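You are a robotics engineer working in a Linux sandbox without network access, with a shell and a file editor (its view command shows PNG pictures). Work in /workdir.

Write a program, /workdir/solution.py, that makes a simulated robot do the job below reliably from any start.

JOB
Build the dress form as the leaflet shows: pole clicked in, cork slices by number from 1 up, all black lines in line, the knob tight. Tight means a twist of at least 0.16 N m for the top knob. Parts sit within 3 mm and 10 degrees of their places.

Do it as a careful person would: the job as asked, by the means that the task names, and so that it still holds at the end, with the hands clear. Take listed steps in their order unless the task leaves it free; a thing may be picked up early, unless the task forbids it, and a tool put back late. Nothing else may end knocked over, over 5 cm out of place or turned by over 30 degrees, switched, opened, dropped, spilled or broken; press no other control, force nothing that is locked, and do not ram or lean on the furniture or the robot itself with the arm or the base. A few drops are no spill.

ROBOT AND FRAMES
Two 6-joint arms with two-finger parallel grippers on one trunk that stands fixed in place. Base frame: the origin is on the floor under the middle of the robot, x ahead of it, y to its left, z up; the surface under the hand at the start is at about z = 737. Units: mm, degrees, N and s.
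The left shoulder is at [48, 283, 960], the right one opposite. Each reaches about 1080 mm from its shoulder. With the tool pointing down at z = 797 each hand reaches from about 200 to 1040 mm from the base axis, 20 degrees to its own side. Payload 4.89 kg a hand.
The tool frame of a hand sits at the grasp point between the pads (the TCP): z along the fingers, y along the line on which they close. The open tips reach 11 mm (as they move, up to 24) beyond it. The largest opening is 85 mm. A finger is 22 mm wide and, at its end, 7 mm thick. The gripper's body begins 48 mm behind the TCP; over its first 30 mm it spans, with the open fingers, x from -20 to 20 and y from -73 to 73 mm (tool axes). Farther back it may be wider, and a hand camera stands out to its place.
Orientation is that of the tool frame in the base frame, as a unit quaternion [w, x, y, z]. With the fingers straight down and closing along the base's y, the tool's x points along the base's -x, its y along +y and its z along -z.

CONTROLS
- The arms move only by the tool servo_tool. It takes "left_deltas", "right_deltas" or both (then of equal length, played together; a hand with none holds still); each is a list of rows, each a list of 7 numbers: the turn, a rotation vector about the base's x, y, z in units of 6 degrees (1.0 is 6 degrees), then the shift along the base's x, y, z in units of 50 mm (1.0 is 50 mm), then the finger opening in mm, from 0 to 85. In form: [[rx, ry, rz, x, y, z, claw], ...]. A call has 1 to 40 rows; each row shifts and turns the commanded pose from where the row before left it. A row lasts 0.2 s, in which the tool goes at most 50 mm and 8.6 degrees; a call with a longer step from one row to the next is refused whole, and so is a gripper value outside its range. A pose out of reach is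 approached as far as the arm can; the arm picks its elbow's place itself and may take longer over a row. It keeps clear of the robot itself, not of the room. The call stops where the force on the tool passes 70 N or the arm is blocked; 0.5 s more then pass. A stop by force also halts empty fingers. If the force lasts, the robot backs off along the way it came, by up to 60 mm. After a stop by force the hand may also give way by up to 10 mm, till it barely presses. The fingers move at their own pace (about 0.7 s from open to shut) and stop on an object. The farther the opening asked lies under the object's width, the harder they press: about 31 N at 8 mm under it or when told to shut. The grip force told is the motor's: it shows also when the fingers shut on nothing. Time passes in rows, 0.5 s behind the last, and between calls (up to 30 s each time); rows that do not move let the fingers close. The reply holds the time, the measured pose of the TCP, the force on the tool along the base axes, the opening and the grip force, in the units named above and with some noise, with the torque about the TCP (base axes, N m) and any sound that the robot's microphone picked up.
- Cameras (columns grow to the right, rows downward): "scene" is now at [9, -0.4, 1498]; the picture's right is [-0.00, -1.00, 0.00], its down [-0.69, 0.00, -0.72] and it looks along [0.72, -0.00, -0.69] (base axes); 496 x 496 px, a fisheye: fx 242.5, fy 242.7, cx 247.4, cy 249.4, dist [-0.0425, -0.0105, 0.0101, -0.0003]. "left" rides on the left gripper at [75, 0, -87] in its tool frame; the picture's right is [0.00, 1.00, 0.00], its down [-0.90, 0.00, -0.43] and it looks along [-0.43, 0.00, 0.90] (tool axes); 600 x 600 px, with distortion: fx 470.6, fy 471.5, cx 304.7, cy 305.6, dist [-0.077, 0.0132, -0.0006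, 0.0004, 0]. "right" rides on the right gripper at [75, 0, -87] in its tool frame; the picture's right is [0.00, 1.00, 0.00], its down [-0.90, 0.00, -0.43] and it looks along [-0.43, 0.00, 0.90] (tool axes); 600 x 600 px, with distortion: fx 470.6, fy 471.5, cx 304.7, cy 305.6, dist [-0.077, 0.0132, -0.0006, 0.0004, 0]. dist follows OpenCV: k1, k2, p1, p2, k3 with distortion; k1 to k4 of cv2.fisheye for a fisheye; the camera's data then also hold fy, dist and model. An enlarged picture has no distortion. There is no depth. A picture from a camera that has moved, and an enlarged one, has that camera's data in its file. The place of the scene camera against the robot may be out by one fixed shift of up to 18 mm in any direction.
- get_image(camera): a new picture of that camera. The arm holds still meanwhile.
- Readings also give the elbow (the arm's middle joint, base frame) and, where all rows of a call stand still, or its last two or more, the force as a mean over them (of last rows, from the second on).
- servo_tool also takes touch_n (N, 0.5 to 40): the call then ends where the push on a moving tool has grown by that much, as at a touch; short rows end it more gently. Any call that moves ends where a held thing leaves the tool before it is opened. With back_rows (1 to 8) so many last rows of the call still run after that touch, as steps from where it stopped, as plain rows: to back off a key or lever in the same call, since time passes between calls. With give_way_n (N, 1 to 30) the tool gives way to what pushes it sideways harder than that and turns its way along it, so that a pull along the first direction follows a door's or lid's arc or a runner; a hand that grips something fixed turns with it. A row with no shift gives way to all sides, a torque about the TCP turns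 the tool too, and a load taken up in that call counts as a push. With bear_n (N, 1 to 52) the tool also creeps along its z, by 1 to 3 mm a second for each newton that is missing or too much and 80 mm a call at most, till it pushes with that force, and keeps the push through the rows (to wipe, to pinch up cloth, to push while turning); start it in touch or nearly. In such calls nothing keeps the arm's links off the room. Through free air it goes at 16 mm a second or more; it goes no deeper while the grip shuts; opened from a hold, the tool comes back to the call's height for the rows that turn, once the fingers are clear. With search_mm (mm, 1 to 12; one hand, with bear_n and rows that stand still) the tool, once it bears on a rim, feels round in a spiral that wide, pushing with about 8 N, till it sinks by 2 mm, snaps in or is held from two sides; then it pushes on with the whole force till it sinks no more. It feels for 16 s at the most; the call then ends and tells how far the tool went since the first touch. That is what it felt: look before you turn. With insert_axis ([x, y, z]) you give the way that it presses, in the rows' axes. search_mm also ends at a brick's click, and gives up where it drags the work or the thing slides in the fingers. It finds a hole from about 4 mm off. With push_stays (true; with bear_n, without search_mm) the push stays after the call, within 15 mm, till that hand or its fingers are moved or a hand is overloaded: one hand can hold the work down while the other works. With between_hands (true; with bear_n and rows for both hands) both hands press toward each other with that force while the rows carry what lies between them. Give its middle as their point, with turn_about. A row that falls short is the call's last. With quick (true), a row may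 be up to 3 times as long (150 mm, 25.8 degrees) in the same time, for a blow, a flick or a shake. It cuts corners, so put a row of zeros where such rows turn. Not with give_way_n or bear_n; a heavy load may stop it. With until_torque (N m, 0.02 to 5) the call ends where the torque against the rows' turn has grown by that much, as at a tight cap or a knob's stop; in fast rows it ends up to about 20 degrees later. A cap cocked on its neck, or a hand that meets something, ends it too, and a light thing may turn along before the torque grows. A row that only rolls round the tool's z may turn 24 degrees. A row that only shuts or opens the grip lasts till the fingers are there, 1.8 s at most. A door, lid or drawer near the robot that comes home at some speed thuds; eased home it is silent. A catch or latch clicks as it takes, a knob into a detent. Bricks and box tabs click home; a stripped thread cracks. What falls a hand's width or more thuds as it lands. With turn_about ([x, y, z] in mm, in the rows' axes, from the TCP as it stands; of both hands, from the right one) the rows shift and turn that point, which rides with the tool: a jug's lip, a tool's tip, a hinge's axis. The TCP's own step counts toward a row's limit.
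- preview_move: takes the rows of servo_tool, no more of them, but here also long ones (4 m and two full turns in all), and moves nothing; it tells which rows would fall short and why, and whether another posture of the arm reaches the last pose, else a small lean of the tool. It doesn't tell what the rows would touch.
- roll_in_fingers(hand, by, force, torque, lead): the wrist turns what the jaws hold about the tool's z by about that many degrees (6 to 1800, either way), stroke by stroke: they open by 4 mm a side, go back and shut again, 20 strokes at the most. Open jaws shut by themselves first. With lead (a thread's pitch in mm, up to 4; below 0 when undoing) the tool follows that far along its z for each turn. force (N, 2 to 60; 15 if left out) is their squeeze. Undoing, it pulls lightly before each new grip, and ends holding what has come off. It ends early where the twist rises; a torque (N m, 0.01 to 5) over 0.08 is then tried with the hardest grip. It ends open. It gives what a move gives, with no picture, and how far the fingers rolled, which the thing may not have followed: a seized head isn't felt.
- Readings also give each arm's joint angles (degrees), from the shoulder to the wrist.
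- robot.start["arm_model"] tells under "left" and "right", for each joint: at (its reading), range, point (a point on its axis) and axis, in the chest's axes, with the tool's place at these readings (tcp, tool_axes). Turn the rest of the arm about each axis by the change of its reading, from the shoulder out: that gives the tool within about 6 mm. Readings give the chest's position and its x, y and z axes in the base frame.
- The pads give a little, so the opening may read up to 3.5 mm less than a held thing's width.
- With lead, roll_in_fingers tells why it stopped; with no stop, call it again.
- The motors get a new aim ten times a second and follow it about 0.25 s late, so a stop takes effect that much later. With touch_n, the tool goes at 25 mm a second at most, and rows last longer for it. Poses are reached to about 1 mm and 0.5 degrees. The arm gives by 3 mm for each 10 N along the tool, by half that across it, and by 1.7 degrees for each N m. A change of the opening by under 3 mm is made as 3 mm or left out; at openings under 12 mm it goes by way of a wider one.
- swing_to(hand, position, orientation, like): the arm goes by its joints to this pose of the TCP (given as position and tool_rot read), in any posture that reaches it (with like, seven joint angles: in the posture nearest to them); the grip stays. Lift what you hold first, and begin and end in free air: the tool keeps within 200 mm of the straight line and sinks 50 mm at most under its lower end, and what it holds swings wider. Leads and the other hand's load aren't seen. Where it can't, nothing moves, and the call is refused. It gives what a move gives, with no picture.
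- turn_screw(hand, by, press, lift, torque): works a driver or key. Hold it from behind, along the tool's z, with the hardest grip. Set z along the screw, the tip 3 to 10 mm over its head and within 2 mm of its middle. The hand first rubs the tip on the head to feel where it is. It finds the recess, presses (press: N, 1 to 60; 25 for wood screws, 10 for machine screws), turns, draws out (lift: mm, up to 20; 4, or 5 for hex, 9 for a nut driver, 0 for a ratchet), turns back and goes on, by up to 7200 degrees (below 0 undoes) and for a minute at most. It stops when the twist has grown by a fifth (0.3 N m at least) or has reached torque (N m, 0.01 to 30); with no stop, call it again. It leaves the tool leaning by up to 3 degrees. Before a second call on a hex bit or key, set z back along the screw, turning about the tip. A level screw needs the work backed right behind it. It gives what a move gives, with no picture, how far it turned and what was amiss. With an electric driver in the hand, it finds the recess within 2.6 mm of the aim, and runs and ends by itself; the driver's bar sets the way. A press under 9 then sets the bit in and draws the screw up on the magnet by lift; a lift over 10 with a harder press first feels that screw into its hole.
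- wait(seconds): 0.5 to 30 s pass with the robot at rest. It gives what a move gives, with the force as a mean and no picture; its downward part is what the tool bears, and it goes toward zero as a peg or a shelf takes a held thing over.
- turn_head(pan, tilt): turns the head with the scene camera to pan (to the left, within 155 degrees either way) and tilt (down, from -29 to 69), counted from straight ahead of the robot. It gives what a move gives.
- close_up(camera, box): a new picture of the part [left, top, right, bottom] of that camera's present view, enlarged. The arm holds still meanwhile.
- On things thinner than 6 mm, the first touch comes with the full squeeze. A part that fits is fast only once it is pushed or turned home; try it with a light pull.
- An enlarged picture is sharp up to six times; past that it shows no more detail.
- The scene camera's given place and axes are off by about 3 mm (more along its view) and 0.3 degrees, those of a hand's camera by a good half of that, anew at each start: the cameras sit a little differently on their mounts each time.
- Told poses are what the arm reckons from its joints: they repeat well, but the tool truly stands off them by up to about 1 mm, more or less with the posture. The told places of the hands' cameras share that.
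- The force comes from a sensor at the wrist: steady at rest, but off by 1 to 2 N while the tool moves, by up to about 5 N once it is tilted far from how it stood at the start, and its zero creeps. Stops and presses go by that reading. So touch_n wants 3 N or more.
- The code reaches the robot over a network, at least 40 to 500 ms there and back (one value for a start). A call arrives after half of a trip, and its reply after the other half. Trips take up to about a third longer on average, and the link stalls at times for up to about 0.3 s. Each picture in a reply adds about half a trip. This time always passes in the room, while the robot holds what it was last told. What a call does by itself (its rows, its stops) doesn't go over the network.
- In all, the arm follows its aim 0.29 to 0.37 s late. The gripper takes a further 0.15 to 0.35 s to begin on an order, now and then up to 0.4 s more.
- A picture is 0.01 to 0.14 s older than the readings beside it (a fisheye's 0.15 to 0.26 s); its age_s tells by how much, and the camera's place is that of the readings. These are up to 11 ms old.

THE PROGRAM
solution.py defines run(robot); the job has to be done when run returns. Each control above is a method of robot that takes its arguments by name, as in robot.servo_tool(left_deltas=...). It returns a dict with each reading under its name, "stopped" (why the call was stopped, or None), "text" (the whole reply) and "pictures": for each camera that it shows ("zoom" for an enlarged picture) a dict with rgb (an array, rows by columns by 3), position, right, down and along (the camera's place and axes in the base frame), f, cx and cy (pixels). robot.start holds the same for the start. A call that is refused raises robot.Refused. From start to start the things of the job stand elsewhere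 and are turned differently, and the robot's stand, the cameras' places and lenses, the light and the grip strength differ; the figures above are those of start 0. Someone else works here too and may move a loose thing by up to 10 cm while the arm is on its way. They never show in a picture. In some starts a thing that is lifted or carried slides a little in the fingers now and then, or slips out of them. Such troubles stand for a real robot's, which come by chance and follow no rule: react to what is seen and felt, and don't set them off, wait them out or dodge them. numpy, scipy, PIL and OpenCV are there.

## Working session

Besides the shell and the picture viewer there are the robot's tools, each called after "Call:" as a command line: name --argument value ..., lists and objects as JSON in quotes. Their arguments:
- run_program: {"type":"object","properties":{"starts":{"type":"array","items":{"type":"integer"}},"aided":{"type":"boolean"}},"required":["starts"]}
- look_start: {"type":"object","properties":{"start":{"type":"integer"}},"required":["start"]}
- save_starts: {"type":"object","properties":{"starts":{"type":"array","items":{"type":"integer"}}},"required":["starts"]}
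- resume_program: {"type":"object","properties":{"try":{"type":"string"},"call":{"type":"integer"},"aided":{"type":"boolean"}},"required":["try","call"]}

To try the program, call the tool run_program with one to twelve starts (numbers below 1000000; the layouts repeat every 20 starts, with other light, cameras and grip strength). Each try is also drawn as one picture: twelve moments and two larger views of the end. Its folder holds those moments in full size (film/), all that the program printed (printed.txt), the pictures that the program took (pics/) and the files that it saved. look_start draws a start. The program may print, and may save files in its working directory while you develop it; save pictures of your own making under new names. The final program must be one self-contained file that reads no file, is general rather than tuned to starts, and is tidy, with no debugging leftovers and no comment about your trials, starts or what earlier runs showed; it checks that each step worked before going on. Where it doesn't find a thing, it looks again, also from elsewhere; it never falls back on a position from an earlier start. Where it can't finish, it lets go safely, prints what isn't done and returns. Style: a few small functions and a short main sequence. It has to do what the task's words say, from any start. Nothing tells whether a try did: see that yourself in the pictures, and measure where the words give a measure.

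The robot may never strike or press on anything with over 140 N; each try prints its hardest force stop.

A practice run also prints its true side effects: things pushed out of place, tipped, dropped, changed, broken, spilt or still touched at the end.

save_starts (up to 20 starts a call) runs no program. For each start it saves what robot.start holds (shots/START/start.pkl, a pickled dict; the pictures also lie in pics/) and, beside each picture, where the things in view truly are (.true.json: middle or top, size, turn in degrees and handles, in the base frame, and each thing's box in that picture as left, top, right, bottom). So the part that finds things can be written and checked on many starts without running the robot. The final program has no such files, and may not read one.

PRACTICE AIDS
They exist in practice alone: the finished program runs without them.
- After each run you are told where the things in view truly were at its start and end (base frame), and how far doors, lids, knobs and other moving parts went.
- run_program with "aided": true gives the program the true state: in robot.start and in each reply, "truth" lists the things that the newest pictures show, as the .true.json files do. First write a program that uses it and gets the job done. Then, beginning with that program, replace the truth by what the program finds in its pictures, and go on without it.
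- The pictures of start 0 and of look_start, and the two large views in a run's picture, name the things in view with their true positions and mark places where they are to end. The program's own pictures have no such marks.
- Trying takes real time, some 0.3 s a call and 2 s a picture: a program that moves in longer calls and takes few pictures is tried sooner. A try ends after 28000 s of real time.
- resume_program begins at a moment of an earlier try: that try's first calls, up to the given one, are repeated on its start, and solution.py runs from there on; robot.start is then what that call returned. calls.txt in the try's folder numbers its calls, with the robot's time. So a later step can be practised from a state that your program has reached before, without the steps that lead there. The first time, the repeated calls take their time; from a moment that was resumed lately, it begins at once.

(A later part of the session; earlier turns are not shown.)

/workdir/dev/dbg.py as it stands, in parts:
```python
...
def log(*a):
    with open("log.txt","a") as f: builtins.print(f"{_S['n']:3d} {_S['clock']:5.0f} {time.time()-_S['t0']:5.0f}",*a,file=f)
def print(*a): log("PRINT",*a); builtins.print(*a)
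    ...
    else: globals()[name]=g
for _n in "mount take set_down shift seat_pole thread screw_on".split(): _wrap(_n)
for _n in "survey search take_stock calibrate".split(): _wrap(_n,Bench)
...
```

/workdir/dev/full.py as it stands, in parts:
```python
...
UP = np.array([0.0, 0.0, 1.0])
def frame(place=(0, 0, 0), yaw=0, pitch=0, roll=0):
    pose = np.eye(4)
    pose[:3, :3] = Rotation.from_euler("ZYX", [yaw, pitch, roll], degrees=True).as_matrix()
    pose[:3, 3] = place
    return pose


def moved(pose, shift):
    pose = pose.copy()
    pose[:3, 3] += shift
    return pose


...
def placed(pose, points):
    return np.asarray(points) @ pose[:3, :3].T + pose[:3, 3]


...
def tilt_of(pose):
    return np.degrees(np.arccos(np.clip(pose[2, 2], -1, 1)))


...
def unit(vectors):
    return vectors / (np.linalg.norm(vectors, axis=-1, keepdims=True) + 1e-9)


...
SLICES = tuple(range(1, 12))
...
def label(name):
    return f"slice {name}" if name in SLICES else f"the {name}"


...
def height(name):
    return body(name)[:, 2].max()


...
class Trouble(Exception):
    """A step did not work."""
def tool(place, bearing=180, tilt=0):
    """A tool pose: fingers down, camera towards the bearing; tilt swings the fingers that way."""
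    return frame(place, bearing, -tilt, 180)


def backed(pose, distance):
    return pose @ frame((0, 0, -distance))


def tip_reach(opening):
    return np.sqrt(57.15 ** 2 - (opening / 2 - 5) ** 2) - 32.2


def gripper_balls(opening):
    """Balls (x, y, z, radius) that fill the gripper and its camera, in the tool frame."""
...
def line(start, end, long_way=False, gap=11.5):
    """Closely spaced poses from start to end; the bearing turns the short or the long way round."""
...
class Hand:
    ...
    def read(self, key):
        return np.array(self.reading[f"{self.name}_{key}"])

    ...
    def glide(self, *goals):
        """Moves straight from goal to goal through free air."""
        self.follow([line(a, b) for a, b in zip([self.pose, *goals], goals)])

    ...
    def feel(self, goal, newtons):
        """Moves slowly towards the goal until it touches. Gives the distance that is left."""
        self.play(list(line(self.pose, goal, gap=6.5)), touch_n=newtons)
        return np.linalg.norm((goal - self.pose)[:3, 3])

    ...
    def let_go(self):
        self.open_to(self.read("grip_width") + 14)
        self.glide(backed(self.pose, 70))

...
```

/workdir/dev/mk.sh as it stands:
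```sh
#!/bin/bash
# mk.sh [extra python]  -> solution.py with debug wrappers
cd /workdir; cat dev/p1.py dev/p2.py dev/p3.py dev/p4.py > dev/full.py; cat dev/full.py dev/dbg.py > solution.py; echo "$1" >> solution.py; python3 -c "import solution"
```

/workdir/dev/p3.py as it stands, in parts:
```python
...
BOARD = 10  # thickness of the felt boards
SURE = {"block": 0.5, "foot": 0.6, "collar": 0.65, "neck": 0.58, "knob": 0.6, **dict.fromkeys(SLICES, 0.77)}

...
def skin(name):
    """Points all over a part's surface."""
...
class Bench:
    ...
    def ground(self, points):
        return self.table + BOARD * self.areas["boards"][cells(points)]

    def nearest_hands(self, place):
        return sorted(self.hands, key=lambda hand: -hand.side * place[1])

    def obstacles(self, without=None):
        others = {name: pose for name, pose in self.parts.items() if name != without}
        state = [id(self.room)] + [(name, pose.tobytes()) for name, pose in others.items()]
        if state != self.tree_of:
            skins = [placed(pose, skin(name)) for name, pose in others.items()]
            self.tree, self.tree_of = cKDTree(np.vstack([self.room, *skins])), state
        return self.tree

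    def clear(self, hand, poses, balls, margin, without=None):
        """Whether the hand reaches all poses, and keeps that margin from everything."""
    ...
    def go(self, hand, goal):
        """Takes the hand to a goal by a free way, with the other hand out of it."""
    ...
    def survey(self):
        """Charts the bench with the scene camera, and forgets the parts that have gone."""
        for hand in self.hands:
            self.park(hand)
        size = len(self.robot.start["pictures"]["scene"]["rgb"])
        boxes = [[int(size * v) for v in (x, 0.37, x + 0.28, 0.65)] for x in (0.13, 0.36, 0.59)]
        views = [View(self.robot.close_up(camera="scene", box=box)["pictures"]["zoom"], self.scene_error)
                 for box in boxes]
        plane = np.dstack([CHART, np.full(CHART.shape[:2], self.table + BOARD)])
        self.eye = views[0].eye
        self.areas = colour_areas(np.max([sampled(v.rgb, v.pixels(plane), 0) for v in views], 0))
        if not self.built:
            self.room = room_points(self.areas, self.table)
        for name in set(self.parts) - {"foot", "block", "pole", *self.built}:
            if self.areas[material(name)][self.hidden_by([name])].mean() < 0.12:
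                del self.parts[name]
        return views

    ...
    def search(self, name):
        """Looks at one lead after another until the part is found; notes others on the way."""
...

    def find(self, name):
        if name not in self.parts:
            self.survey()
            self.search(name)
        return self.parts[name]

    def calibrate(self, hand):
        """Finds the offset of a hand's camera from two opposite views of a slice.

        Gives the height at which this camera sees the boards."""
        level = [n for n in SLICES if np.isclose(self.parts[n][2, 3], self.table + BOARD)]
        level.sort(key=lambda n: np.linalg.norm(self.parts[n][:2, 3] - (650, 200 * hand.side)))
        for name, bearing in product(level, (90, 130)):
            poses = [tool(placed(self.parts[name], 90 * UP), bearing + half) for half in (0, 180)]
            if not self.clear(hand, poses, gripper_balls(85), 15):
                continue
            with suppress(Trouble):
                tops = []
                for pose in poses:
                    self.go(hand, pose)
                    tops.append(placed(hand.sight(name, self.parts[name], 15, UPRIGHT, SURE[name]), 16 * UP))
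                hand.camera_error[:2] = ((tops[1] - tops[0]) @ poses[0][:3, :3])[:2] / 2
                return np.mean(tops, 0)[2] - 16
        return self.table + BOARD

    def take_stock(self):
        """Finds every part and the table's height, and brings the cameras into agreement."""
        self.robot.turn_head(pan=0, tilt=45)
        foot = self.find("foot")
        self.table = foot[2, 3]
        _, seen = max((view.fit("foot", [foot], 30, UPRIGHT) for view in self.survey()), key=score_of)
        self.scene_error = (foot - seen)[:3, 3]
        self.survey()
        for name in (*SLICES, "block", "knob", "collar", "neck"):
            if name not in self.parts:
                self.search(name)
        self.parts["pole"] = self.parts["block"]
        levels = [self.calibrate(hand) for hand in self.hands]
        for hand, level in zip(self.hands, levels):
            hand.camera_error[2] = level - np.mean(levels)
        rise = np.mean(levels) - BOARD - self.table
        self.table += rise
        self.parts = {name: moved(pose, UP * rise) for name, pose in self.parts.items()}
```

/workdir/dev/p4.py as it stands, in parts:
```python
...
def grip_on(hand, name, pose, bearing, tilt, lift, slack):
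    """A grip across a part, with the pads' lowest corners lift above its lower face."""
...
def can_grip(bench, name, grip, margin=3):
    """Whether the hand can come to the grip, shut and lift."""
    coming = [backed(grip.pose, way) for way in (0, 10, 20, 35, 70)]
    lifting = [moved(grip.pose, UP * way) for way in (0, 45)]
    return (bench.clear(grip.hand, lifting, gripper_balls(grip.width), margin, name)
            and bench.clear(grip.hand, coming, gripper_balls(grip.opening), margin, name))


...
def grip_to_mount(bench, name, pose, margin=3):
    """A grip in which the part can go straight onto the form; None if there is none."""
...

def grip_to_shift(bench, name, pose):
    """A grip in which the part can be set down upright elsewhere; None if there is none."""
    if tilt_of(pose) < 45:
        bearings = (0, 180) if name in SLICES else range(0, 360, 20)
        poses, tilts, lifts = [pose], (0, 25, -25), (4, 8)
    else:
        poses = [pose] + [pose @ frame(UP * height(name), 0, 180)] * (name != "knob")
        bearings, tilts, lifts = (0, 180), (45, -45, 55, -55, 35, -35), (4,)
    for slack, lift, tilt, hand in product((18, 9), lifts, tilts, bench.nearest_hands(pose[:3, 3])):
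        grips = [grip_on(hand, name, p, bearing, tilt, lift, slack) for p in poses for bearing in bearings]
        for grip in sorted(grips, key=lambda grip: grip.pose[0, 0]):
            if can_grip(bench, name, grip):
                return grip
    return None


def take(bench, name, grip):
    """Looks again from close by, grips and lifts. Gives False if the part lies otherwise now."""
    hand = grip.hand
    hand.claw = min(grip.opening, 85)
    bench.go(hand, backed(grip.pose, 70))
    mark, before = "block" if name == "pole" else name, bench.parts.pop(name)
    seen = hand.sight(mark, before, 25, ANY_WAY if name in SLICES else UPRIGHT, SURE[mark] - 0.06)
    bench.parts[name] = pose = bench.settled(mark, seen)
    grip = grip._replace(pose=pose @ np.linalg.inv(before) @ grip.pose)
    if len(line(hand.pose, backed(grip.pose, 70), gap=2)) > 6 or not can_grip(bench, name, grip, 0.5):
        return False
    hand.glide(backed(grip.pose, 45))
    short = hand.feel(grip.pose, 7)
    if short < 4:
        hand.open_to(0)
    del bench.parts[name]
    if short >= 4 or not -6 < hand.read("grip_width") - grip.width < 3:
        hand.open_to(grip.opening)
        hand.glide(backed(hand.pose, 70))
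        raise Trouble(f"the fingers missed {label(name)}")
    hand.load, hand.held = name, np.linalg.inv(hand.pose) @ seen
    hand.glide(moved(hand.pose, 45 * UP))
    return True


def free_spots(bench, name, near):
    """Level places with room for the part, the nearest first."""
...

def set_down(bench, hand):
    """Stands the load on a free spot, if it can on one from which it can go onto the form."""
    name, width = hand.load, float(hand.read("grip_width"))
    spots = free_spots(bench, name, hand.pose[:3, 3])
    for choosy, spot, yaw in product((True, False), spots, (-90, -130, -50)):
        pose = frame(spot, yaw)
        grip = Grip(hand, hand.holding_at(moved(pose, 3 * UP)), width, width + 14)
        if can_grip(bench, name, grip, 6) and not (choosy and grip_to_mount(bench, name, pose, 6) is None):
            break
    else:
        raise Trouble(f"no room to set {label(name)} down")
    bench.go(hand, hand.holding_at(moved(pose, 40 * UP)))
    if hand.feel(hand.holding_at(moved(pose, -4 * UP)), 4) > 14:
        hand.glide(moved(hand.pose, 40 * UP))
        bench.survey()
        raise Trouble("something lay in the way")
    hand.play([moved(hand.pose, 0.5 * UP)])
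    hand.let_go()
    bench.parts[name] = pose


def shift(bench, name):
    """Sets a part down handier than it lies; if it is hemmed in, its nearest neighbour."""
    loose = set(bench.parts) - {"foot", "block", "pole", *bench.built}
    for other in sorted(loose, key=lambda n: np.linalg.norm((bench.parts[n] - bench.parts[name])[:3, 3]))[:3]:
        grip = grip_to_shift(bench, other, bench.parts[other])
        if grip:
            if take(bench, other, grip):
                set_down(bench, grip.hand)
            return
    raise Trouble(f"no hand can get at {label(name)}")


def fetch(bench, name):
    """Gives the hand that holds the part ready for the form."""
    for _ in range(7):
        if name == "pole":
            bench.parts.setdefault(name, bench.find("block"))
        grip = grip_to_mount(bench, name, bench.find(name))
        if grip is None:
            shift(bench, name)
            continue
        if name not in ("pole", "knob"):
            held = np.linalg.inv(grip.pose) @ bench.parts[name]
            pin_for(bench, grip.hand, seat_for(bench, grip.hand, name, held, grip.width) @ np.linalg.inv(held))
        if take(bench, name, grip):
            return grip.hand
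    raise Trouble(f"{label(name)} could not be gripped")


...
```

```bash
cd /workdir && grep -v "   \. " runs/012_start0/log.txt | cut -c1-190 | head -95
```

```text
  0     0     0 TAKE_STOCK
  1     1     1 SURVEY
  6     6     7 SEARCH foot
  8    11    11   FIT g foot 0.87 [753.2 -31.4 738.9] [-82.4   0.    0. ] moved [-8.8 -1.4  1.9] err [ 0.2 -2.4  1.9] yaw -0.4 tilt 0.0/0
  8    11    11 SURVEY
 12    16    16   FIT take_stock foot 0.00 [797.2  -1.4 738.9] [-82.4   0.    0. ] moved [43.9 29.9  0. ] err [44.2 27.6  1.9] yaw -0.4 tilt 0.0/0
 12    16    16   FIT take_stock foot 0.79 [746.8 -28.4 747.3] [-81.8   0.    0. ] moved [-6.4  3.   8.5] err [-6.2  0.6 10.3] yaw 0.2 tilt 0.0/0
 12    16    16   FIT take_stock foot 0.00 [797.2  -1.4 738.9] [-82.4   0.    0. ] moved [43.9 29.9  0. ] err [44.2 27.6  1.9] yaw -0.4 tilt 0.0/0
 12    16    16 SURVEY
 15    16    18 SEARCH 1
 17    22    22   FIT g 2 0.95 [820.5 262.6 744.6] [-95.9   0.3  -0.1] moved [-15.5  -3.4  -4.3] err [ 0.   2.3 -2.4] yaw 0.1 tilt 0.3/0
 20    32    36   FIT g 9 0.94 [ 837.4 -188.9  748.6] [-77.9  -0.    0.7] moved [-8.6 -0.9 -0.3] err [ 0.5 -1.9  1.6] yaw 0.1 tilt 0.7/0
 22    38    41   FIT g 1 0.88 [ 729.5 -193.2  748.4] [-81.8  -0.3   0.2] moved [-16.5  -3.2  -0.5] err [-0.8 -1.9  1.4] yaw 0.2 tilt 0.4/0
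 22    38    44 SEARCH 3
 24    44    48   FIT g 3 0.89 [ 572.6 -346.2  747.8] [132.5   9.3 -10.7] moved [ 0.6 -0.2 -1.1] err [-0.  -2.   1.1] yaw 0.5 tilt 14.1/14
 24    44    51 SEARCH 4
 26    49    55   FIT g 7 0.99 [ 734.2 -325.   747.7] [-95.8   0.1  -0.1] moved [-9.8  5.  -1.1] err [-0.3 -1.7  0.8] yaw 0.2 tilt 0.2/0
 29    58    63   FIT g 8 0.93 [680.7 105.8 743.6] [161.5  -0.    0.6] moved [-15.3  -2.2  -5.2] err [ 0.3  1.5 -3.4] yaw -0.5 tilt 0.6/0
 31    62    67   FIT g 5 0.96 [568.4 320.2 743.7] [105.9  -0.1  -0.8] moved [-3.6 -1.8 -5.2] err [ 0.6  2.2 -3.3] yaw -0.1 tilt 0.8/0
 33    67    71   FIT g block 0.50 [689.1 261.4 742.7] [25.4  0.   0. ] moved [-6.9  3.4 -6.2] 
 33    67    72   FIT g 10 0.92 [691.2 261.8 746.3] [24.9 -0.3  1. ] moved [-4.8  3.8 -2.6] err [ 0.2  1.6 -0.8] yaw -0.1 tilt 1.0/0
 35    70    75   FIT g 4 0.95 [564.7  78.1 745.3] [-148.4    0.1   -0.3] moved [-1.3  4.1 -3.6] err [ 1.1  2.3 -1.7] yaw -0.4 tilt 0.3/0
 35    70    76 SEARCH 6
 37    74    79   FIT g 11 0.89 [825.7 130.7 746.1] [-81.9   0.1   0.6] moved [-6.3 -5.3 -2.7] err [ 0.8  1.7 -0.9] yaw 0.1 tilt 0.6/0
 40    81    83   FIT g 6 0.95 [ 623.1 -150.6  747.6] [-62.3  -0.4  -1. ] moved [-10.9  -0.6  -1.3] err [ 0.9 -2.2  0.6] yaw -0.3 tilt 1.1/0
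 40    81    83 SEARCH block
 42    85    86   FIT g block 0.64 [ 843.7 -379.   749.5] [92.2  0.   0. ] moved [-18.3   5.    0.7] 
 42    85    86 SEARCH knob
 45    92    90   FIT g collar 0.84 [685.9 344.5 744.4] [119.1   0.    0. ] moved [-28.1 -11.5  -4.5] err [ 0.9  2.5 -2.6] yaw -179.9 tilt 0.0/0
 48    98    94   FIT g knob 0.80 [ 683.6 -420.8  745.7] [1. 0. 0.] moved [-8.4  5.2 -3.2] err [ 0.6 -1.8 -1.3] yaw 89.0 tilt 0.0/0
 48    98    94 SEARCH neck
 51   105    99   FIT g neck 0.68 [695.3 444.  737.2] [148.6   0.    0. ] moved [-12.7  -6.   -1.6] err [0.3 2.  0.2] yaw 179.6 tilt 0.0/0
 51   105    99 CALIBRATE left:None
 53   109   101   FIT calibrate 10 0.93 [691.4 260.6 745.6] [24.7  0.   0. ] moved [ 0.2 -0.9 -3.3] err [ 0.4  0.5 -1.4] yaw -0.3 tilt 0.0/0
 55   115   105   FIT calibrate 10 0.91 [690.8 260.1 745. ] [24.7  0.   0. ] moved [-0.4 -1.4 -3.8] err [-0.2  0.  -2. ] yaw -0.3 tilt 0.0/0
 55   115   105   -> calibrate 745.3
 55   115   105 CALIBRATE right:None
 58   123   110   FIT calibrate 6 0.91 [ 621.1 -149.1  748.3] [-62.2   0.    0. ] moved [-2.2  1.2 -0.5] err [-1.3 -0.8  1.3] yaw -0.2 tilt 0.0/0
 60   129   113   FIT calibrate 6 0.88 [ 623.7 -147.6  747.7] [-62.2   0.    0. ] moved [ 0.4  2.8 -1.2] err [1.4 0.7 0.7] yaw -0.2 tilt 0.0/0
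 60   129   113   -> calibrate 748.0
 60   129   113   STOCK table 736.6467558145731 scene [ 6.4 -3.  -8.5] [array([-0.2, -0.3, -1.3]), array([0.8, 1.3, 1.3])]
 60   129   113 MOUNT pole
 60   129   113 TAKE pole right [ 833.9 -379.4  844. ] [-177.8   45.   180. ] w14/44
 62   134   116   FIT take block 0.69 [ 843.1 -377.6  746.8] [92.2  0.   0. ] moved [-0.6  1.4  0.2] 
 66   142   123 SEAT_POLE right:pole
 68   144   126   FIT feed_pole foot 0.46 [751.9 -30.3 737.2] [97.5  0.   0. ] moved [-1.3  1.1  0.6] err [-1.1 -1.3  0.2] yaw 179.5 tilt 0.0/0
 69   144   127   FIT feed_pole pole end 0.79 [754.8 -30.9 792.1] [97.7 -0.2  0.2] moved [ 2.1 -0.   0. ] err [  -3.1   -1.  -122.4] yaw 179.7 tilt 0.3/2
 70   147   128 LOWER right:pole 757.220338818949
 72   150   131   -> lower -1.4
 83   164   143 MOUNT collar
 86   172   148   FIT pin_for pin 0.54 [ 753.7  -29.3 1003.6] [-81.9   0.    0. ] moved [1.8 1.  0. ] err [  0.7  -0.3 124.1] yaw 1.1 tilt 0.0/0
 86   172   148 TAKE collar left [691.  335.4 778.6] [119.1 -54.  180. ] w32/50
 88   179   153   FIT take collar 0.89 [685.2 343.3 746.3] [118.9   0.    0. ] moved [-0.8 -1.2 -0.3] err [ 0.2  1.3 -0.7] yaw 179.9 tilt 0.0/0
 92   187   157 THREAD left:collar
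 94   192   163   FIT check_load collar 0.82 [ 753.9  -29.  1038.1] [-82.5  -0.5  -0.4] moved [-0.  -0.3 -1.1] err [-0.   0.2 -0.9] yaw 179.5 tilt 0.6/1
 96   196   165 LOWER left:collar 776.6467558145731
 98   208   175   -> lower -0.6
102   213   179   FIT check_seated collar 0.65 [752.9 -29.3 776. ] [-82.4   0.    0. ] moved [ 1.   1.  -0.7] err [-0.1 -0.3 -1. ] yaw 179.6 tilt 0.0/0
102   213   179 MOUNT 1
105   223   184   FIT pin_for pin 0.59 [ 753.3  -30.3 1003.6] [-82.5   0.    0. ] moved [ 1.5 -0.   0. ] err [  0.3  -1.3 124.1] yaw 0.5 tilt 0.0/0
105   223   184 TAKE 1 right [ 732.1 -199.6  770.9] [ 98.2 -54.  180. ] w59/77
107   226   187   FIT take 1 0.10 [ 716.5 -193.8  751.7] [-82.5   1.1  -3.6] moved [-13.   -0.6   5.1] err [56.7 48.4  4.6] yaw 0.5 tilt 3.8/0
107   226   187   !! take slice 1 is not where it was expected
107   226   187 PRINT Trouble with slice 1: slice 1 is not where it was expected.
107   226   187 SURVEY
111   231   192 SEARCH 1
113   235   194   FIT g 1 0.88 [ 655.5 -245.5  747.1] [-82.5  -0.2   0. ] moved [-18.5   2.5   0.5] err [-1.8 -0.3  0.1] yaw 0.5 tilt 0.2/0
113   235   194 TAKE 1 right [ 658.1 -252.   770.9] [  97.5  -54.  -180. ] w59/77
115   241   197   FIT take 1 0.89 [ 656.  -245.6  747.4] [-82.5  -0.5  -0. ] moved [ 0.5 -0.1  0.7] err [-1.3 -0.3  0.4] yaw 0.5 tilt 0.5/0
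119   249   203 THREAD right:1
121   252   206   FIT check_load 1 0.81 [ 752.4  -29.6 1037.3] [-82.3   0.6  -0. ] moved [-0.8  0.2 -0.1] err [-0.9 -0.4  0.3] yaw -0.3 tilt 0.6/1
123   255   209 LOWER right:1 812.6467558145731
125   266   220   -> lower 0.4
129   271   224   FIT check_seated 1 0.73 [753.5 -30.  812.8] [-82.3   0.    0. ] moved [1.7 0.3 0.2] err [-0.8 -0.8 -0.2] yaw -0.3 tilt 0.0/0
129   271   224 MOUNT 2
129   271   224 TAKE 2 left [823.8 269.3 771.1] [-95.9 -54.  180. ] w58/76
132   281   229   FIT take 2 0.89 [819.7 260.4 746.2] [-96.1   0.8  -0.1] moved [-0.8 -2.1 -0.4] err [-0.7 -0.  -0.8] yaw -0.1 tilt 0.8/0
136   289   235 THREAD left:2
138   292   239   FIT check_load 2 0.87 [ 754.7  -29.7 1037.9] [-82.9   0.    1. ] moved [ 0.9  0.2 -0.6] err [ 0.1 -0.4 -1.1] yaw 0.1 tilt 1.0/1
140   295   241 LOWER left:2 828.5467558145731
142   306   251   -> lower -0.8
146   310   255   FIT check_seated 2 0.69 [752.6 -29.5 827.5] [-82.4   0.    0. ] moved [ 0.7  0.8 -1. ] err [ 0.1 -0.2 -1.5] yaw -0.4 tilt 0.0/0
146   310   255 MOUNT 3
146   310   255 SHIFT 3
146   310   255 TAKE 3 right [ 565.1 -348.1  768.5] [132.5   9.3 169.3] w56/74
149   319   260   FIT take 3 0.92 [ 572.  -344.3  746.7] [132.6   9.  -10.8] moved [-0.6  1.9  1.1] err [-0.6 -0.1  0. ] yaw 0.6 tilt 14.0/14
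153   327   266 SET_DOWN right:3
158   339   277 TAKE 3 left [ 636.4 -342.7  771.3] [-90. -54. 180.] w56/74
161   348   283   FIT take 3 0.91 [ 635.2 -350.6  745.7] [-90.5   0.4  -0.4] moved [ 1.2 -0.6 -1. ] err [ 0.6 -0.7 -1.4] yaw -0.5 tilt 0.6/0
165   356   290 THREAD left:3
167   359   294   FIT check_load 3 0.85 [ 756.1  -30.4 1039.5] [-81.9   0.    0.1] moved [ 1.6 -1.2  0.2] err [ 0.4 -0.  -1.5] yaw 0.1 tilt 0.1/0
169   362   297 LOWER left:3 844.4467558145731
171   372   307   -> lower -0.6
175   377   312   FIT check_seated 3 0.71 [753.5 -29.1 844. ] [-82.3   0.    0. ] moved [ 1.7  1.2 -0.5] err [-0.1  0.2 -1. ] yaw -0.3 tilt 0.0/0
175   377   312 MOUNT 4
```

View /workdir/runs/012_start0/film.png

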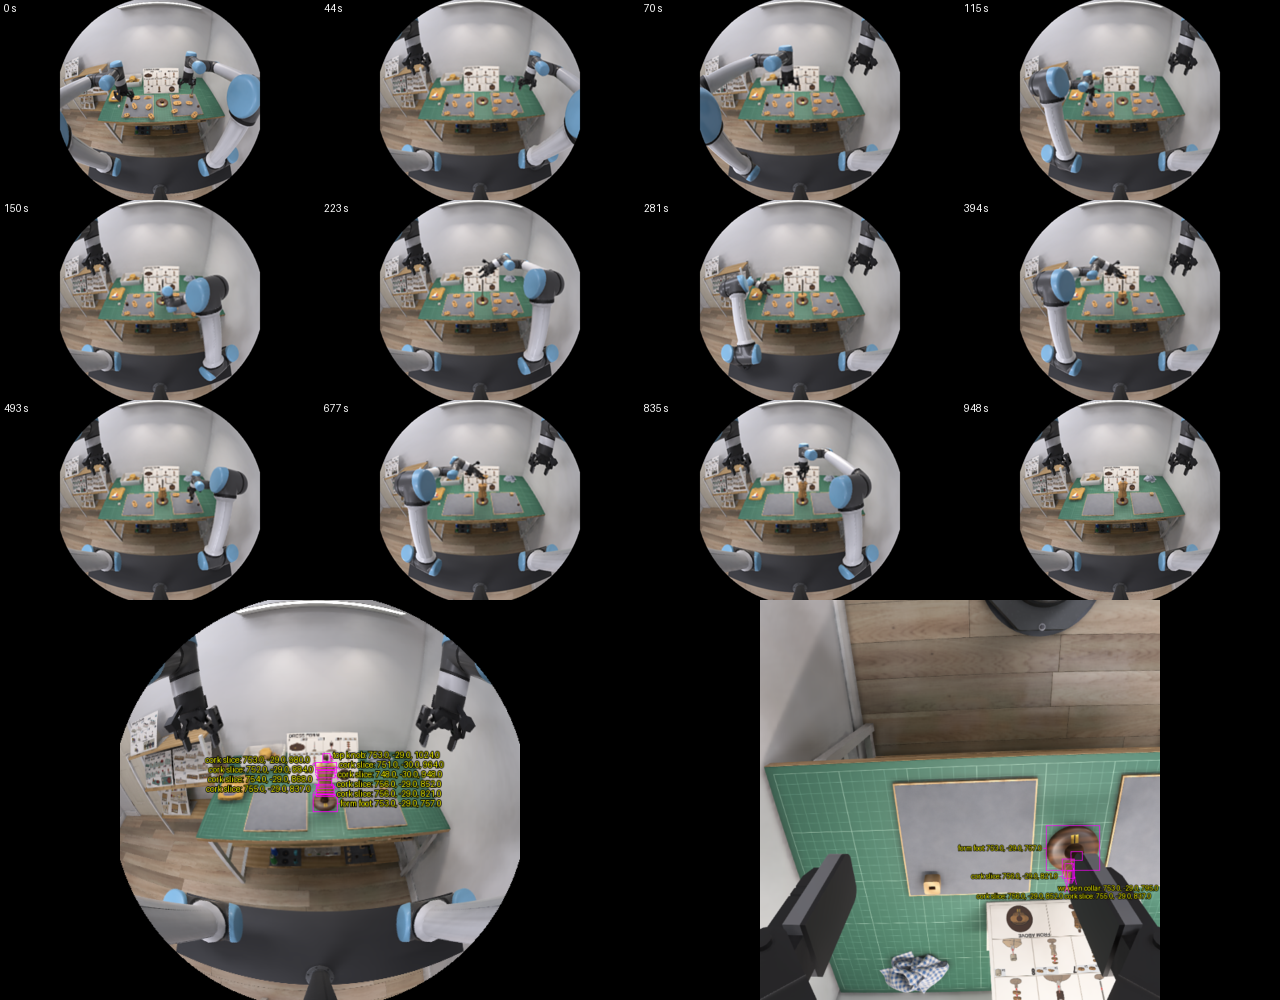

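```bash
cd /workdir && L=runs/012_start0/log.txt; awk '$1>=70 && $1<=83' $L | cut -c1-200 | cut -c17-; echo; sed -n '/MOUNT 7/,/MOUNT 8/p' $L | cut -c17-230 | head -24; echo; sed -n '/MOUNT knob/,$p' $L | cut -c17-330
```

```text
   . r 2  [740.6, -31.0, 880.0] F [0.0, 1.3, -1.6] w 14.1 30.9 
LOWER right:pole 757.220338818949
   . r 2  [740.7, -31.1, 880.0] F [0.0, 1.3, -1.7] w 14.1 30.6 
   . r 5 {'touch_n': 6} [740.9, -31.2, 853.3] F [0.4, 1.0, -0.2] w 14.1 30.3 stopped in row 5 (right hand): the force on the tool changed by as much as was asked; the commanded pose no
  -> lower -1.4
   . r 2  [740.8, -31.3, 853.3] F [0.2, 1.0, -0.5] w 14.1 30.8 
   . r 1  [740.7, -31.2, 853.2] F [-0.3, 0.8, 2.7] w 14.1 30.2 
   . r 1  [740.6, -31.2, 853.2] F [-0.7, 0.6, 5.9] w 14.1 30.2 
   . r 1  [740.4, -31.2, 853.1] F [-1.3, 0.2, 9.7] w 14.1 31.0 
   . r 1  [740.1, -30.9, 852.9] F [-1.3, -0.3, 13.3] w 14.1 30.7 
   . r 1  [740.0, -31.0, 852.8] F [-1.6, -0.8, 17.1] w 14.1 30.5 
   . r 1  [740.5, -30.8, 852.6] F [-2.9, -0.6, 20.6] w 14.1 31.0 
   . r 1  [740.2, -31.4, 851.6] F [-3.1, -1.0, 19.6] w 14.1 30.7 heard: snap
   . r 1  [740.4, -31.4, 851.8] F [-0.3, 1.6, -1.5] w 14.1 30.6 
   . r 1  [740.4, -31.3, 851.6] F [-0.4, 1.7, -0.9] w 28.0 0.1 
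   . r 3  [692.0, -36.9, 900.7] F [0.2, 1.6, -2.0] w 28.0 0.1 
MOUNT collar

MOUNT 7
SHIFT 7
TAKE 7 right [ 730.7 -324.7  771.4] [-95.8   0.  180. ] w53/71
   . r 29  [729.6, -325.0, 842.4] F [0.0, 0.9, 0.1] w 70.7 0.1 
  FIT take 7 0.96 [ 734.  -323.6  746.4] [-95.9  -0.1   0. ] moved [-0.2  1.4 -0.2] err [-0.5 -0.3 -0.6] yaw 0.1 tilt 0.1/0
   . r 2  [730.3, -322.9, 815.6] F [-0.5, -0.1, 1.0] w 70.7 0.1 
   . r 7 {'touch_n': 7} [731.1, -322.8, 771.7] F [-0.1, -0.2, 0.4] w 70.7 0.1 
   . r 1  [731.2, -322.8, 772.0] F [-0.3, 0.4, 0.9] w 52.0 31.0 
   . r 2  [730.2, -322.9, 816.4] F [0.4, 0.8, 0.1] w 52.0 30.4 
SET_DOWN right:7
   . r 6  [728.5, -323.6, 812.6] F [0.4, 0.4, 0.2] w 52.0 30.3 
   . r 7 {'touch_n': 4} [727.9, -323.6, 772.0] F [0.2, 0.6, 1.6] w 52.0 30.7 stopped in row 7 (right hand): the force on the tool changed by as much as was asked; the commanded pose now lies on the row's line, as f
   . r 1  [727.9, -323.6, 772.0] F [-0.1, 0.6, 0.7] w 52.0 30.7 
   . r 1  [727.9, -323.6, 772.0] F [-0.1, 0.8, 0.8] w 66.4 0.0 
   . r 3  [728.0, -323.6, 842.7] F [-0.1, 0.7, -0.4] w 66.4 0.0 
TAKE 7 right [ 722.2 -329.8  771.8] [ 50. -54. 180.] w53/71
   . r 30  [685.0, -372.6, 813.5] F [-0.4, 0.0, 0.6] w 71.5 0.1 
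  FIT take 7 0.95 [ 730.2 -325.9  746.8] [-130.1   -0.1   -0. ] moved [0.2 0.1 0.1] err [-0.5 -0.6 -0.2] yaw -0.1 tilt 0.2/0
   . r 2  [699.0, -357.6, 798.5] F [-1.1, -0.1, 0.5] w 71.5 0.0 
   . r 7 {'touch_n': 7} [722.1, -329.5, 771.4] F [-1.1, -0.3, 0.3] w 71.5 0.1 
   . r 1  [722.1, -329.7, 771.9] F [-0.8, 0.0, 0.3] w 52.0 30.9 
   . r 2  [722.1, -329.6, 816.7] F [-0.1, 0.3, 0.0] w 52.0 30.7 
THREAD right:7
   . r 12  [700.6, -235.9, 916.8] F [-0.9, -0.5, 1.2] w 12.8 1.4 stopped in row 4 (right hand): the held thing left the tool; the commanded pose is now the measured one

MOUNT knob
TAKE knob right [ 683.6 -420.8  775. ] [-180.    0. -180.] w27/45
   . l 20  [401.0, 299.7, 1298.6] F [1.0, 0.0, 0.3] w 85.1 0.0 
   . r 13  [683.4, -420.9, 845.3] F [-0.2, 0.2, 0.4] w 44.8 0.2 
  FIT take knob 0.88 [ 682.6 -419.7  745.8] [1.2 0.  0. ] moved [-1.   1.1 -0.8] err [-0.4 -0.7 -1.2] yaw 89.2 tilt 0.0/0
   . r 2  [683.5, -419.4, 820.3] F [-0.4, 0.4, 0.2] w 44.8 0.0 
   . r 7 {'touch_n': 7} [682.6, -419.5, 774.5] F [-0.2, 0.1, 0.6] w 44.8 0.0 
   . r 1  [682.5, -419.4, 774.6] F [0.3, 0.3, 1.5] w 26.9 31.2 
   . r 2  [682.6, -419.9, 819.5] F [0.3, 0.8, 0.6] w 26.9 30.5 
SCREW_ON right:knob
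   . r 12  [751.2, -29.5, 1090.9] F [-0.3, 0.7, 0.6] w 26.9 30.8 
  FIT check_load knob 0.76 [ 751.7  -30.2 1062.1] [ 8.5  0.  -0.2] moved [ 0.3 -0.3  0. ] err [ 0.7 -0.2 -0.9] yaw 89.5 tilt 0.2/0
  FIT screw_on neck 0.83 [752.6 -30.3 988.7] [-82.4   0.    0. ] moved [ 0.7 -0.   1.1] err [-0.4 -0.3  0.7] yaw -0.4 tilt 0.0/0
   . r 2  [752.0, -30.2, 1061.4] F [-0.4, -0.6, 0.7] w 26.9 31.0 
   . r 2  [752.6, -30.0, 1057.2] F [0.8, 0.7, 0.5] w 26.9 30.7 
LOWER right:knob 1018.7445198554864
   . r 2  [752.5, -30.0, 1057.3] F [0.7, 0.7, 0.2] w 26.9 31.0 
   . r 3 {'touch_n': 6} [752.9, -29.4, 1046.0] F [0.1, 0.6, 1.2] w 26.9 30.7 stopped in row 3 (right hand): the force on the tool changed by as much as was asked; the commanded pose now lies on the row's line, as far along as the tool got
  -> lower -1.5
   . r 0 {'hand': 'right', 'by': 1800, 'lead': 1, 'torque': 0.25} [753.4, -29.5, 1042.4] F [-0.5, 0.3, 0.9] w 40.8 0.0 fingers rolled: 1040.0 | strokes: 7
   . r 0 {'hand': 'right', 'by': 1800, 'lead': 1, 'torque': 0.25} [753.0, -29.7, 1039.1] F [-0.2, 0.7, 0.9] w 40.8 0.1 fingers rolled: 900.0 | strokes: 6
   . r 0 {'hand': 'right', 'by': 1800, 'lead': 1, 'torque': 0.25} [752.8, -29.8, 1037.9] F [-0.6, 0.4, 0.2] w 40.8 0.0 fingers rolled: 201.0 | strokes: 4 | stopped: the twist at the wrist rose to the torque asked for
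   . r 1  [752.8, -29.8, 1037.8] F [-0.4, 0.3, 0.0] w 49.6 0.1 
   . r 2  [752.5, -29.6, 1083.0] F [0.0, 0.3, 0.5] w 49.6 0.1 
   . r 21  [759.5, -90.5, 1091.5] F [-1.1, -0.8, 3.3] w 85.1 0.1 
  FIT check_seated knob 0.81 [ 753.1  -29.8 1013.4] [-82.6   0.    0. ] moved [1.2 0.4 1.8] err [ 0.1 -0.8  1.4] yaw -0.6 tilt 0.0/0
   . r 18  [400.1, -300.0, 1299.3] F [0.1, 0.2, 1.0] w 85.1 0.1 
END
```

```bash
cd /workdir && L=runs/012_start2/log.txt; sed -n '/MOUNT 4/,$p' $L | grep -v "   \. " | cut -c17-150 | head -40; grep -B8 -A3 "left the tool" $L | cut -c1-200
```

```text
MOUNT 4
TAKE 4 left [611.3 191.5 779.8] [-83.8 -54.  180. ] w50/68
  FIT take 4 0.14 [587.  168.4 764.7] [-88.7  -6.3   6. ] moved [-24.3 -14.8  10.3] err [-69.  -35.7   8.7] yaw -2.7 tilt 8.7/0
  !! take slice 4 is not where it was expected
PRINT Trouble with slice 4: slice 4 is not where it was expected.
SURVEY
SEARCH 4
  FIT g 4 0.96 [655.2 204.7 755.1] [-86.2  -0.2  -0.1] moved [-6.8  0.7  0.7] err [ 0.1 -0.2 -0.9] yaw -0.2 tilt 0.2/0
SHIFT 4
TAKE 10 left [633.5 298.3 779.3] [  94.    0. -180.] w52/70
  FIT take 10 0.92 [636.5 302.9 756.8] [-86.1   0.5   0.9] moved [0.8 4.4 2.4] err [0.2 0.7 0.7] yaw -0.1 tilt 1.0/0
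SET_DOWN left:10
SHIFT 4
TAKE 10 left [631.8 322.  779.3] [ 90.   0. 180.] w52/70
  FIT take 10 0.91 [633.2 321.9 756.5] [-90.3   0.5   0.8] moved [-0.8 -0.1  2.1] err [-0.2  0.9  0.5] yaw -0.3 tilt 1.0/0
SET_DOWN left:10
SHIFT 4
TAKE 10 left [631.8 322.  779.3] [ 90.   0. 180.] w52/70
  FIT take 10 0.91 [633.9 322.3 756.6] [-90.3   0.6   0.9] moved [-0.1  0.3  2.2] err [0.6 1.2 0.5] yaw -0.3 tilt 1.1/0
SET_DOWN left:10
SHIFT 4
TAKE 10 left [631.8 322.  779.3] [ 90.   0. 180.] w52/70
  FIT take 10 0.91 [632.7 322.  756.5] [-90.3   0.5   0.8] moved [-1.3 -0.   2.1] err [0.3 0.9 0.5] yaw -0.3 tilt 1.0/0
SET_DOWN left:10
SHIFT 4
TAKE 10 left [631.8 322.  779.3] [ 90.   0. 180.] w52/70
  FIT take 10 0.90 [633.6 321.8 756.5] [-89.7   0.5   0.8] moved [-0.4 -0.2  2.1] err [0.2 0.7 0.5] yaw 0.3 tilt 1.0/0
SET_DOWN left:10
SHIFT 4
TAKE 10 left [631.8 322.  779.3] [ 90.   0. 180.] w52/70
  FIT take 10 0.91 [633.4 321.5 756.4] [-89.6   0.5   0.8] moved [-0.6 -0.5  2. ] err [-0.   1.4  0.4] yaw 0.4 tilt 1.0/0
SET_DOWN left:10
SHIFT 4
TAKE 10 left [631.8 322.  779.3] [ 90.   0. 180.] w52/70
  FIT take 10 0.90 [632.8 321.6 756.5] [-89.6   0.5   0.8] moved [-1.2 -0.4  2.1] err [0.5 0.5 0.4] yaw 0.4 tilt 0.9/0
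SET_DOWN left:10
PRINT Trouble with slice 4: slice 4 could not be gripped.
SHIFT 4
TAKE 10 left [631.8 322.  779.3] [ 90.   0. 180.] w52/70
  FIT take 10 0.91 [632.5 321.9 756.3] [-90.    0.5   0.8] moved [-1.5 -0.1  1.9] err [0.1 0.8 0.3] yaw 0.0 tilt 0.9/0
489   886   754    . l 3  [634.1, 323.8, 850.0] F [-0.9, 0.5, -0.4] w 64.0 0.1 
489   886   754 SHIFT 4
489   886   754 TAKE 10 left [631.8 322.  779.3] [ 90.   0. 180.] w52/70
490   887   755    . l 2  [631.8, 321.8, 849.3] F [-0.8, 0.8, 0.2] w 70.1 0.1 
491   887   755   FIT take 10 0.91 [633.6 322.1 756.6] [-89.9   0.5   0.8] moved [-0.4  0.1  2.2] err [0.2 1.  0.6] yaw 0.1 tilt 1.0/0
492   889   756    . l 2  [630.9, 321.8, 823.7] F [-0.8, 0.6, -0.1] w 70.1 0.0 
493   891   758    . l 7 {'touch_n': 7} [631.1, 322.2, 779.9] F [-1.1, 0.1, -0.3] w 70.1 0.1 
494   893   760    . l 1  [631.3, 322.1, 781.0] F [-0.8, 0.1, 1.8] w 48.3 34.5 
495   895   761    . l 2  [630.8, 322.2, 824.9] F [-0.5, 0.0, -1.9] w 37.8 0.0 stopped in row 2 (left hand): the held thing left the tool; the commanded pose is now the measured one
495   895   761   !! take it slipped out of the fingers
495   895   761   !! shift it slipped out of the fingers
495   895   761 PRINT Trouble with slice 4: it slipped out of the fingers.
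```

```bash
cd /workdir && python3 - <<'E'
p=open('dev/p4.py').read()
a=p.index("def grip_to_shift"); b=p.index("def take(")
p=p[:a]+'''def grip_to_shift(bench, name, pose):
    """A grip in which the part can be set down upright elsewhere; None if there is none."""
    if tilt_of(pose) > 45:
        poses = [pose] + [pose @ frame(UP * height(name), 0, 180)] * (name in ("collar", "neck"))
        bearings, tilts = (0, 180), (45, -45, 55, -55, 35, -35)
    elif name in SLICES:
        poses = [pose @ frame((aside, 0, 0)) for aside in (0, 14, -14, 26, -26)]
        bearings, tilts = (0, 180), (0, 25, -25, 50)
    else:
        poses, bearings, tilts = [pose], range(0, 360, 20), (0, 25, -25, 50)
    for slack, lift, spot, tilt, hand in product((18, 9), (4, 8), poses, tilts, bench.nearest_hands(pose[:3, 3])):
        grips = [grip_on(hand, name, spot, bearing, tilt, lift, slack) for bearing in bearings]
        for grip in sorted(grips, key=lambda grip: grip.pose[0, 0]):
            if can_grip(bench, name, grip):
                return grip
    return None


'''+p[b:]
a=p.index("def shift("); b=p.index("def fetch(")
p=p[:a]+'''def nudge(bench, name):
    """Pushes a part with shut fingers to where it has the most room."""
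    points = placed(bench.parts[name], skin(name))
    middle = points.mean(0)

    def room(bearing):
        ahead = np.linspace(10, 50, 3)[:, None, None] * frame(yaw=bearing)[:3, 0] + points
        uphill = np.any(bench.ground(ahead) > points[:, 2].min() + 6)
        return bench.obstacles(name).query(ahead)[0].min(1).sum() - 100 * uphill

    for bearing in sorted(range(0, 360, 20), key=room, reverse=True):
        way = frame(yaw=bearing)[:3, 0]
        behind = middle + way * (((points - middle) @ way).min() - 22)
        behind[2] = max(bench.ground(behind), bench.ground(middle)) + 21
        for (turn, tilt), hand in product(((90, 0), (270, 0), (90, 40), (270, 40), (0, 40)), bench.nearest_hands(middle)):
            start = backed(tool(behind - 5 * UP * (tilt == 0), bearing + turn, tilt), tip_reach(0) - 11)
            end = moved(start, 60 * way)
            path = np.vstack([line(backed(start, 70), start), line(start, end), line(end, backed(end, 70))])
            if bench.clear(hand, path, gripper_balls(0), 3, name):
                hand.claw = 0
                bench.go(hand, backed(start, 70))
                del bench.parts[name]
                if hand.feel(start, 5) < 3:
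                    hand.feel(end, 6)
                return hand.glide(backed(moved(hand.pose, -4 * way), 70))
    raise Trouble(f"no hand can get at {label(name)}")


def shift(bench, name):
    """Sets a part down handier than it lies. If it is hemmed in, makes room round it."""
    points = placed(bench.parts[name], skin(name))
    for other in sorted(bench.loose(), key=lambda other: other != name):
        pose = bench.parts[other]
        close = cKDTree(points).query(placed(pose, skin(other)))[0].min() < 22
        grip = close and grip_to_shift(bench, other, pose)
        if grip:
            away = 70 * unit((pose - bench.parts[name])[:3, 3])
            if take(bench, other, grip):
                set_down(bench, grip.hand, away)
            return
    nudge(bench, name)


'''+p[b:]
p=p.replace('''def set_down(bench, hand):''','''def set_down(bench, hand, away=0):''')
p=p.replace('''spots = free_spots(bench, name, hand.pose[:3, 3])''','''spots = free_spots(bench, name, hand.pose[:3, 3] + away)''')
p=p.replace('''    hand.let_go()
    bench.parts[name] = pose


def nudge''','''    hand.let_go()


def nudge''')
p=p.replace('''        if name == "pole":
            bench.parts.setdefault(name, bench.find("block"))
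        grip = grip_to_mount(bench, name, bench.find(name))
''','''        bench.find_missing()
        if name == "pole":
            bench.parts.setdefault(name, bench.parts["block"])
        grip = grip_to_mount(bench, name, bench.parts[name])
''')
open('dev/p4.py','w').write(p)

p=open('dev/p3.py').read()
a=p.index("    def find(self"); b=p.index("    def calibrate")
p=p[:a]+'''    def find_missing(self):
        if any(name not in self.parts for name in SURE):
            self.survey()
        for name in SURE:
            if name not in self.parts:
                self.search(name)

'''+p[b:]
p=p.replace('''        foot = self.find("foot")
''','''        self.survey()
        self.search("foot")
        foot = self.parts["foot"]
''')
p=p.replace('''        self.survey()
        for name in (*SLICES, "block", "knob", "collar", "neck"):
            if name not in self.parts:
                self.search(name)
''','''        self.find_missing()
''')
p=p.replace('''SURE = {"block": 0.5, "foot": 0.6, "collar": 0.65, "neck": 0.58, "knob": 0.6, **dict.fromkeys(SLICES, 0.77)}''','''SURE = {"foot": 0.6, **dict.fromkeys(SLICES, 0.77), "block": 0.5, "knob": 0.6, "collar": 0.65, "neck": 0.58}''')
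p=p.replace('''        for name in set(self.parts) - {"foot", "block", "pole", *self.built}:''','''        for name in self.loose():''')
p=p.replace('''    def nearest_hands(''','''    def loose(self):
        return [name for name in self.parts if name not in ("foot", "block", "pole", *self.built)]

    def nearest_hands(''')
open('dev/p3.py','w').write(p)
E
cat > dev/sum.py <<'E'
#!/usr/bin/env python3
# sum.py RUN : short summary of logs
import sys,glob,re
for d in sorted(glob.glob(f"/workdir/runs/{sys.argv[1]}_start*"),key=lambda d:int(d.split("start")[1])):
    L=open(d+"/log.txt").read().split("\n")
    print("==",d.split("/")[-1],L[-2][:16],"shifts",[l.split()[-1] for l in L if " SHIFT" in l])
    for l in L:
        if "PRINT" in l or "NUDGE" in l or "out of reach" in l or ("heard" in l and "snap" not in l) or "search_mm" in l or "left the tool" in l: print("  ",l[:230])
E
chmod +x dev/sum.py; sed -i 's/"mount take set_down shift /"mount take set_down nudge shift /' dev/dbg.py; dev/mk.sh
```

```text
(no output)
```

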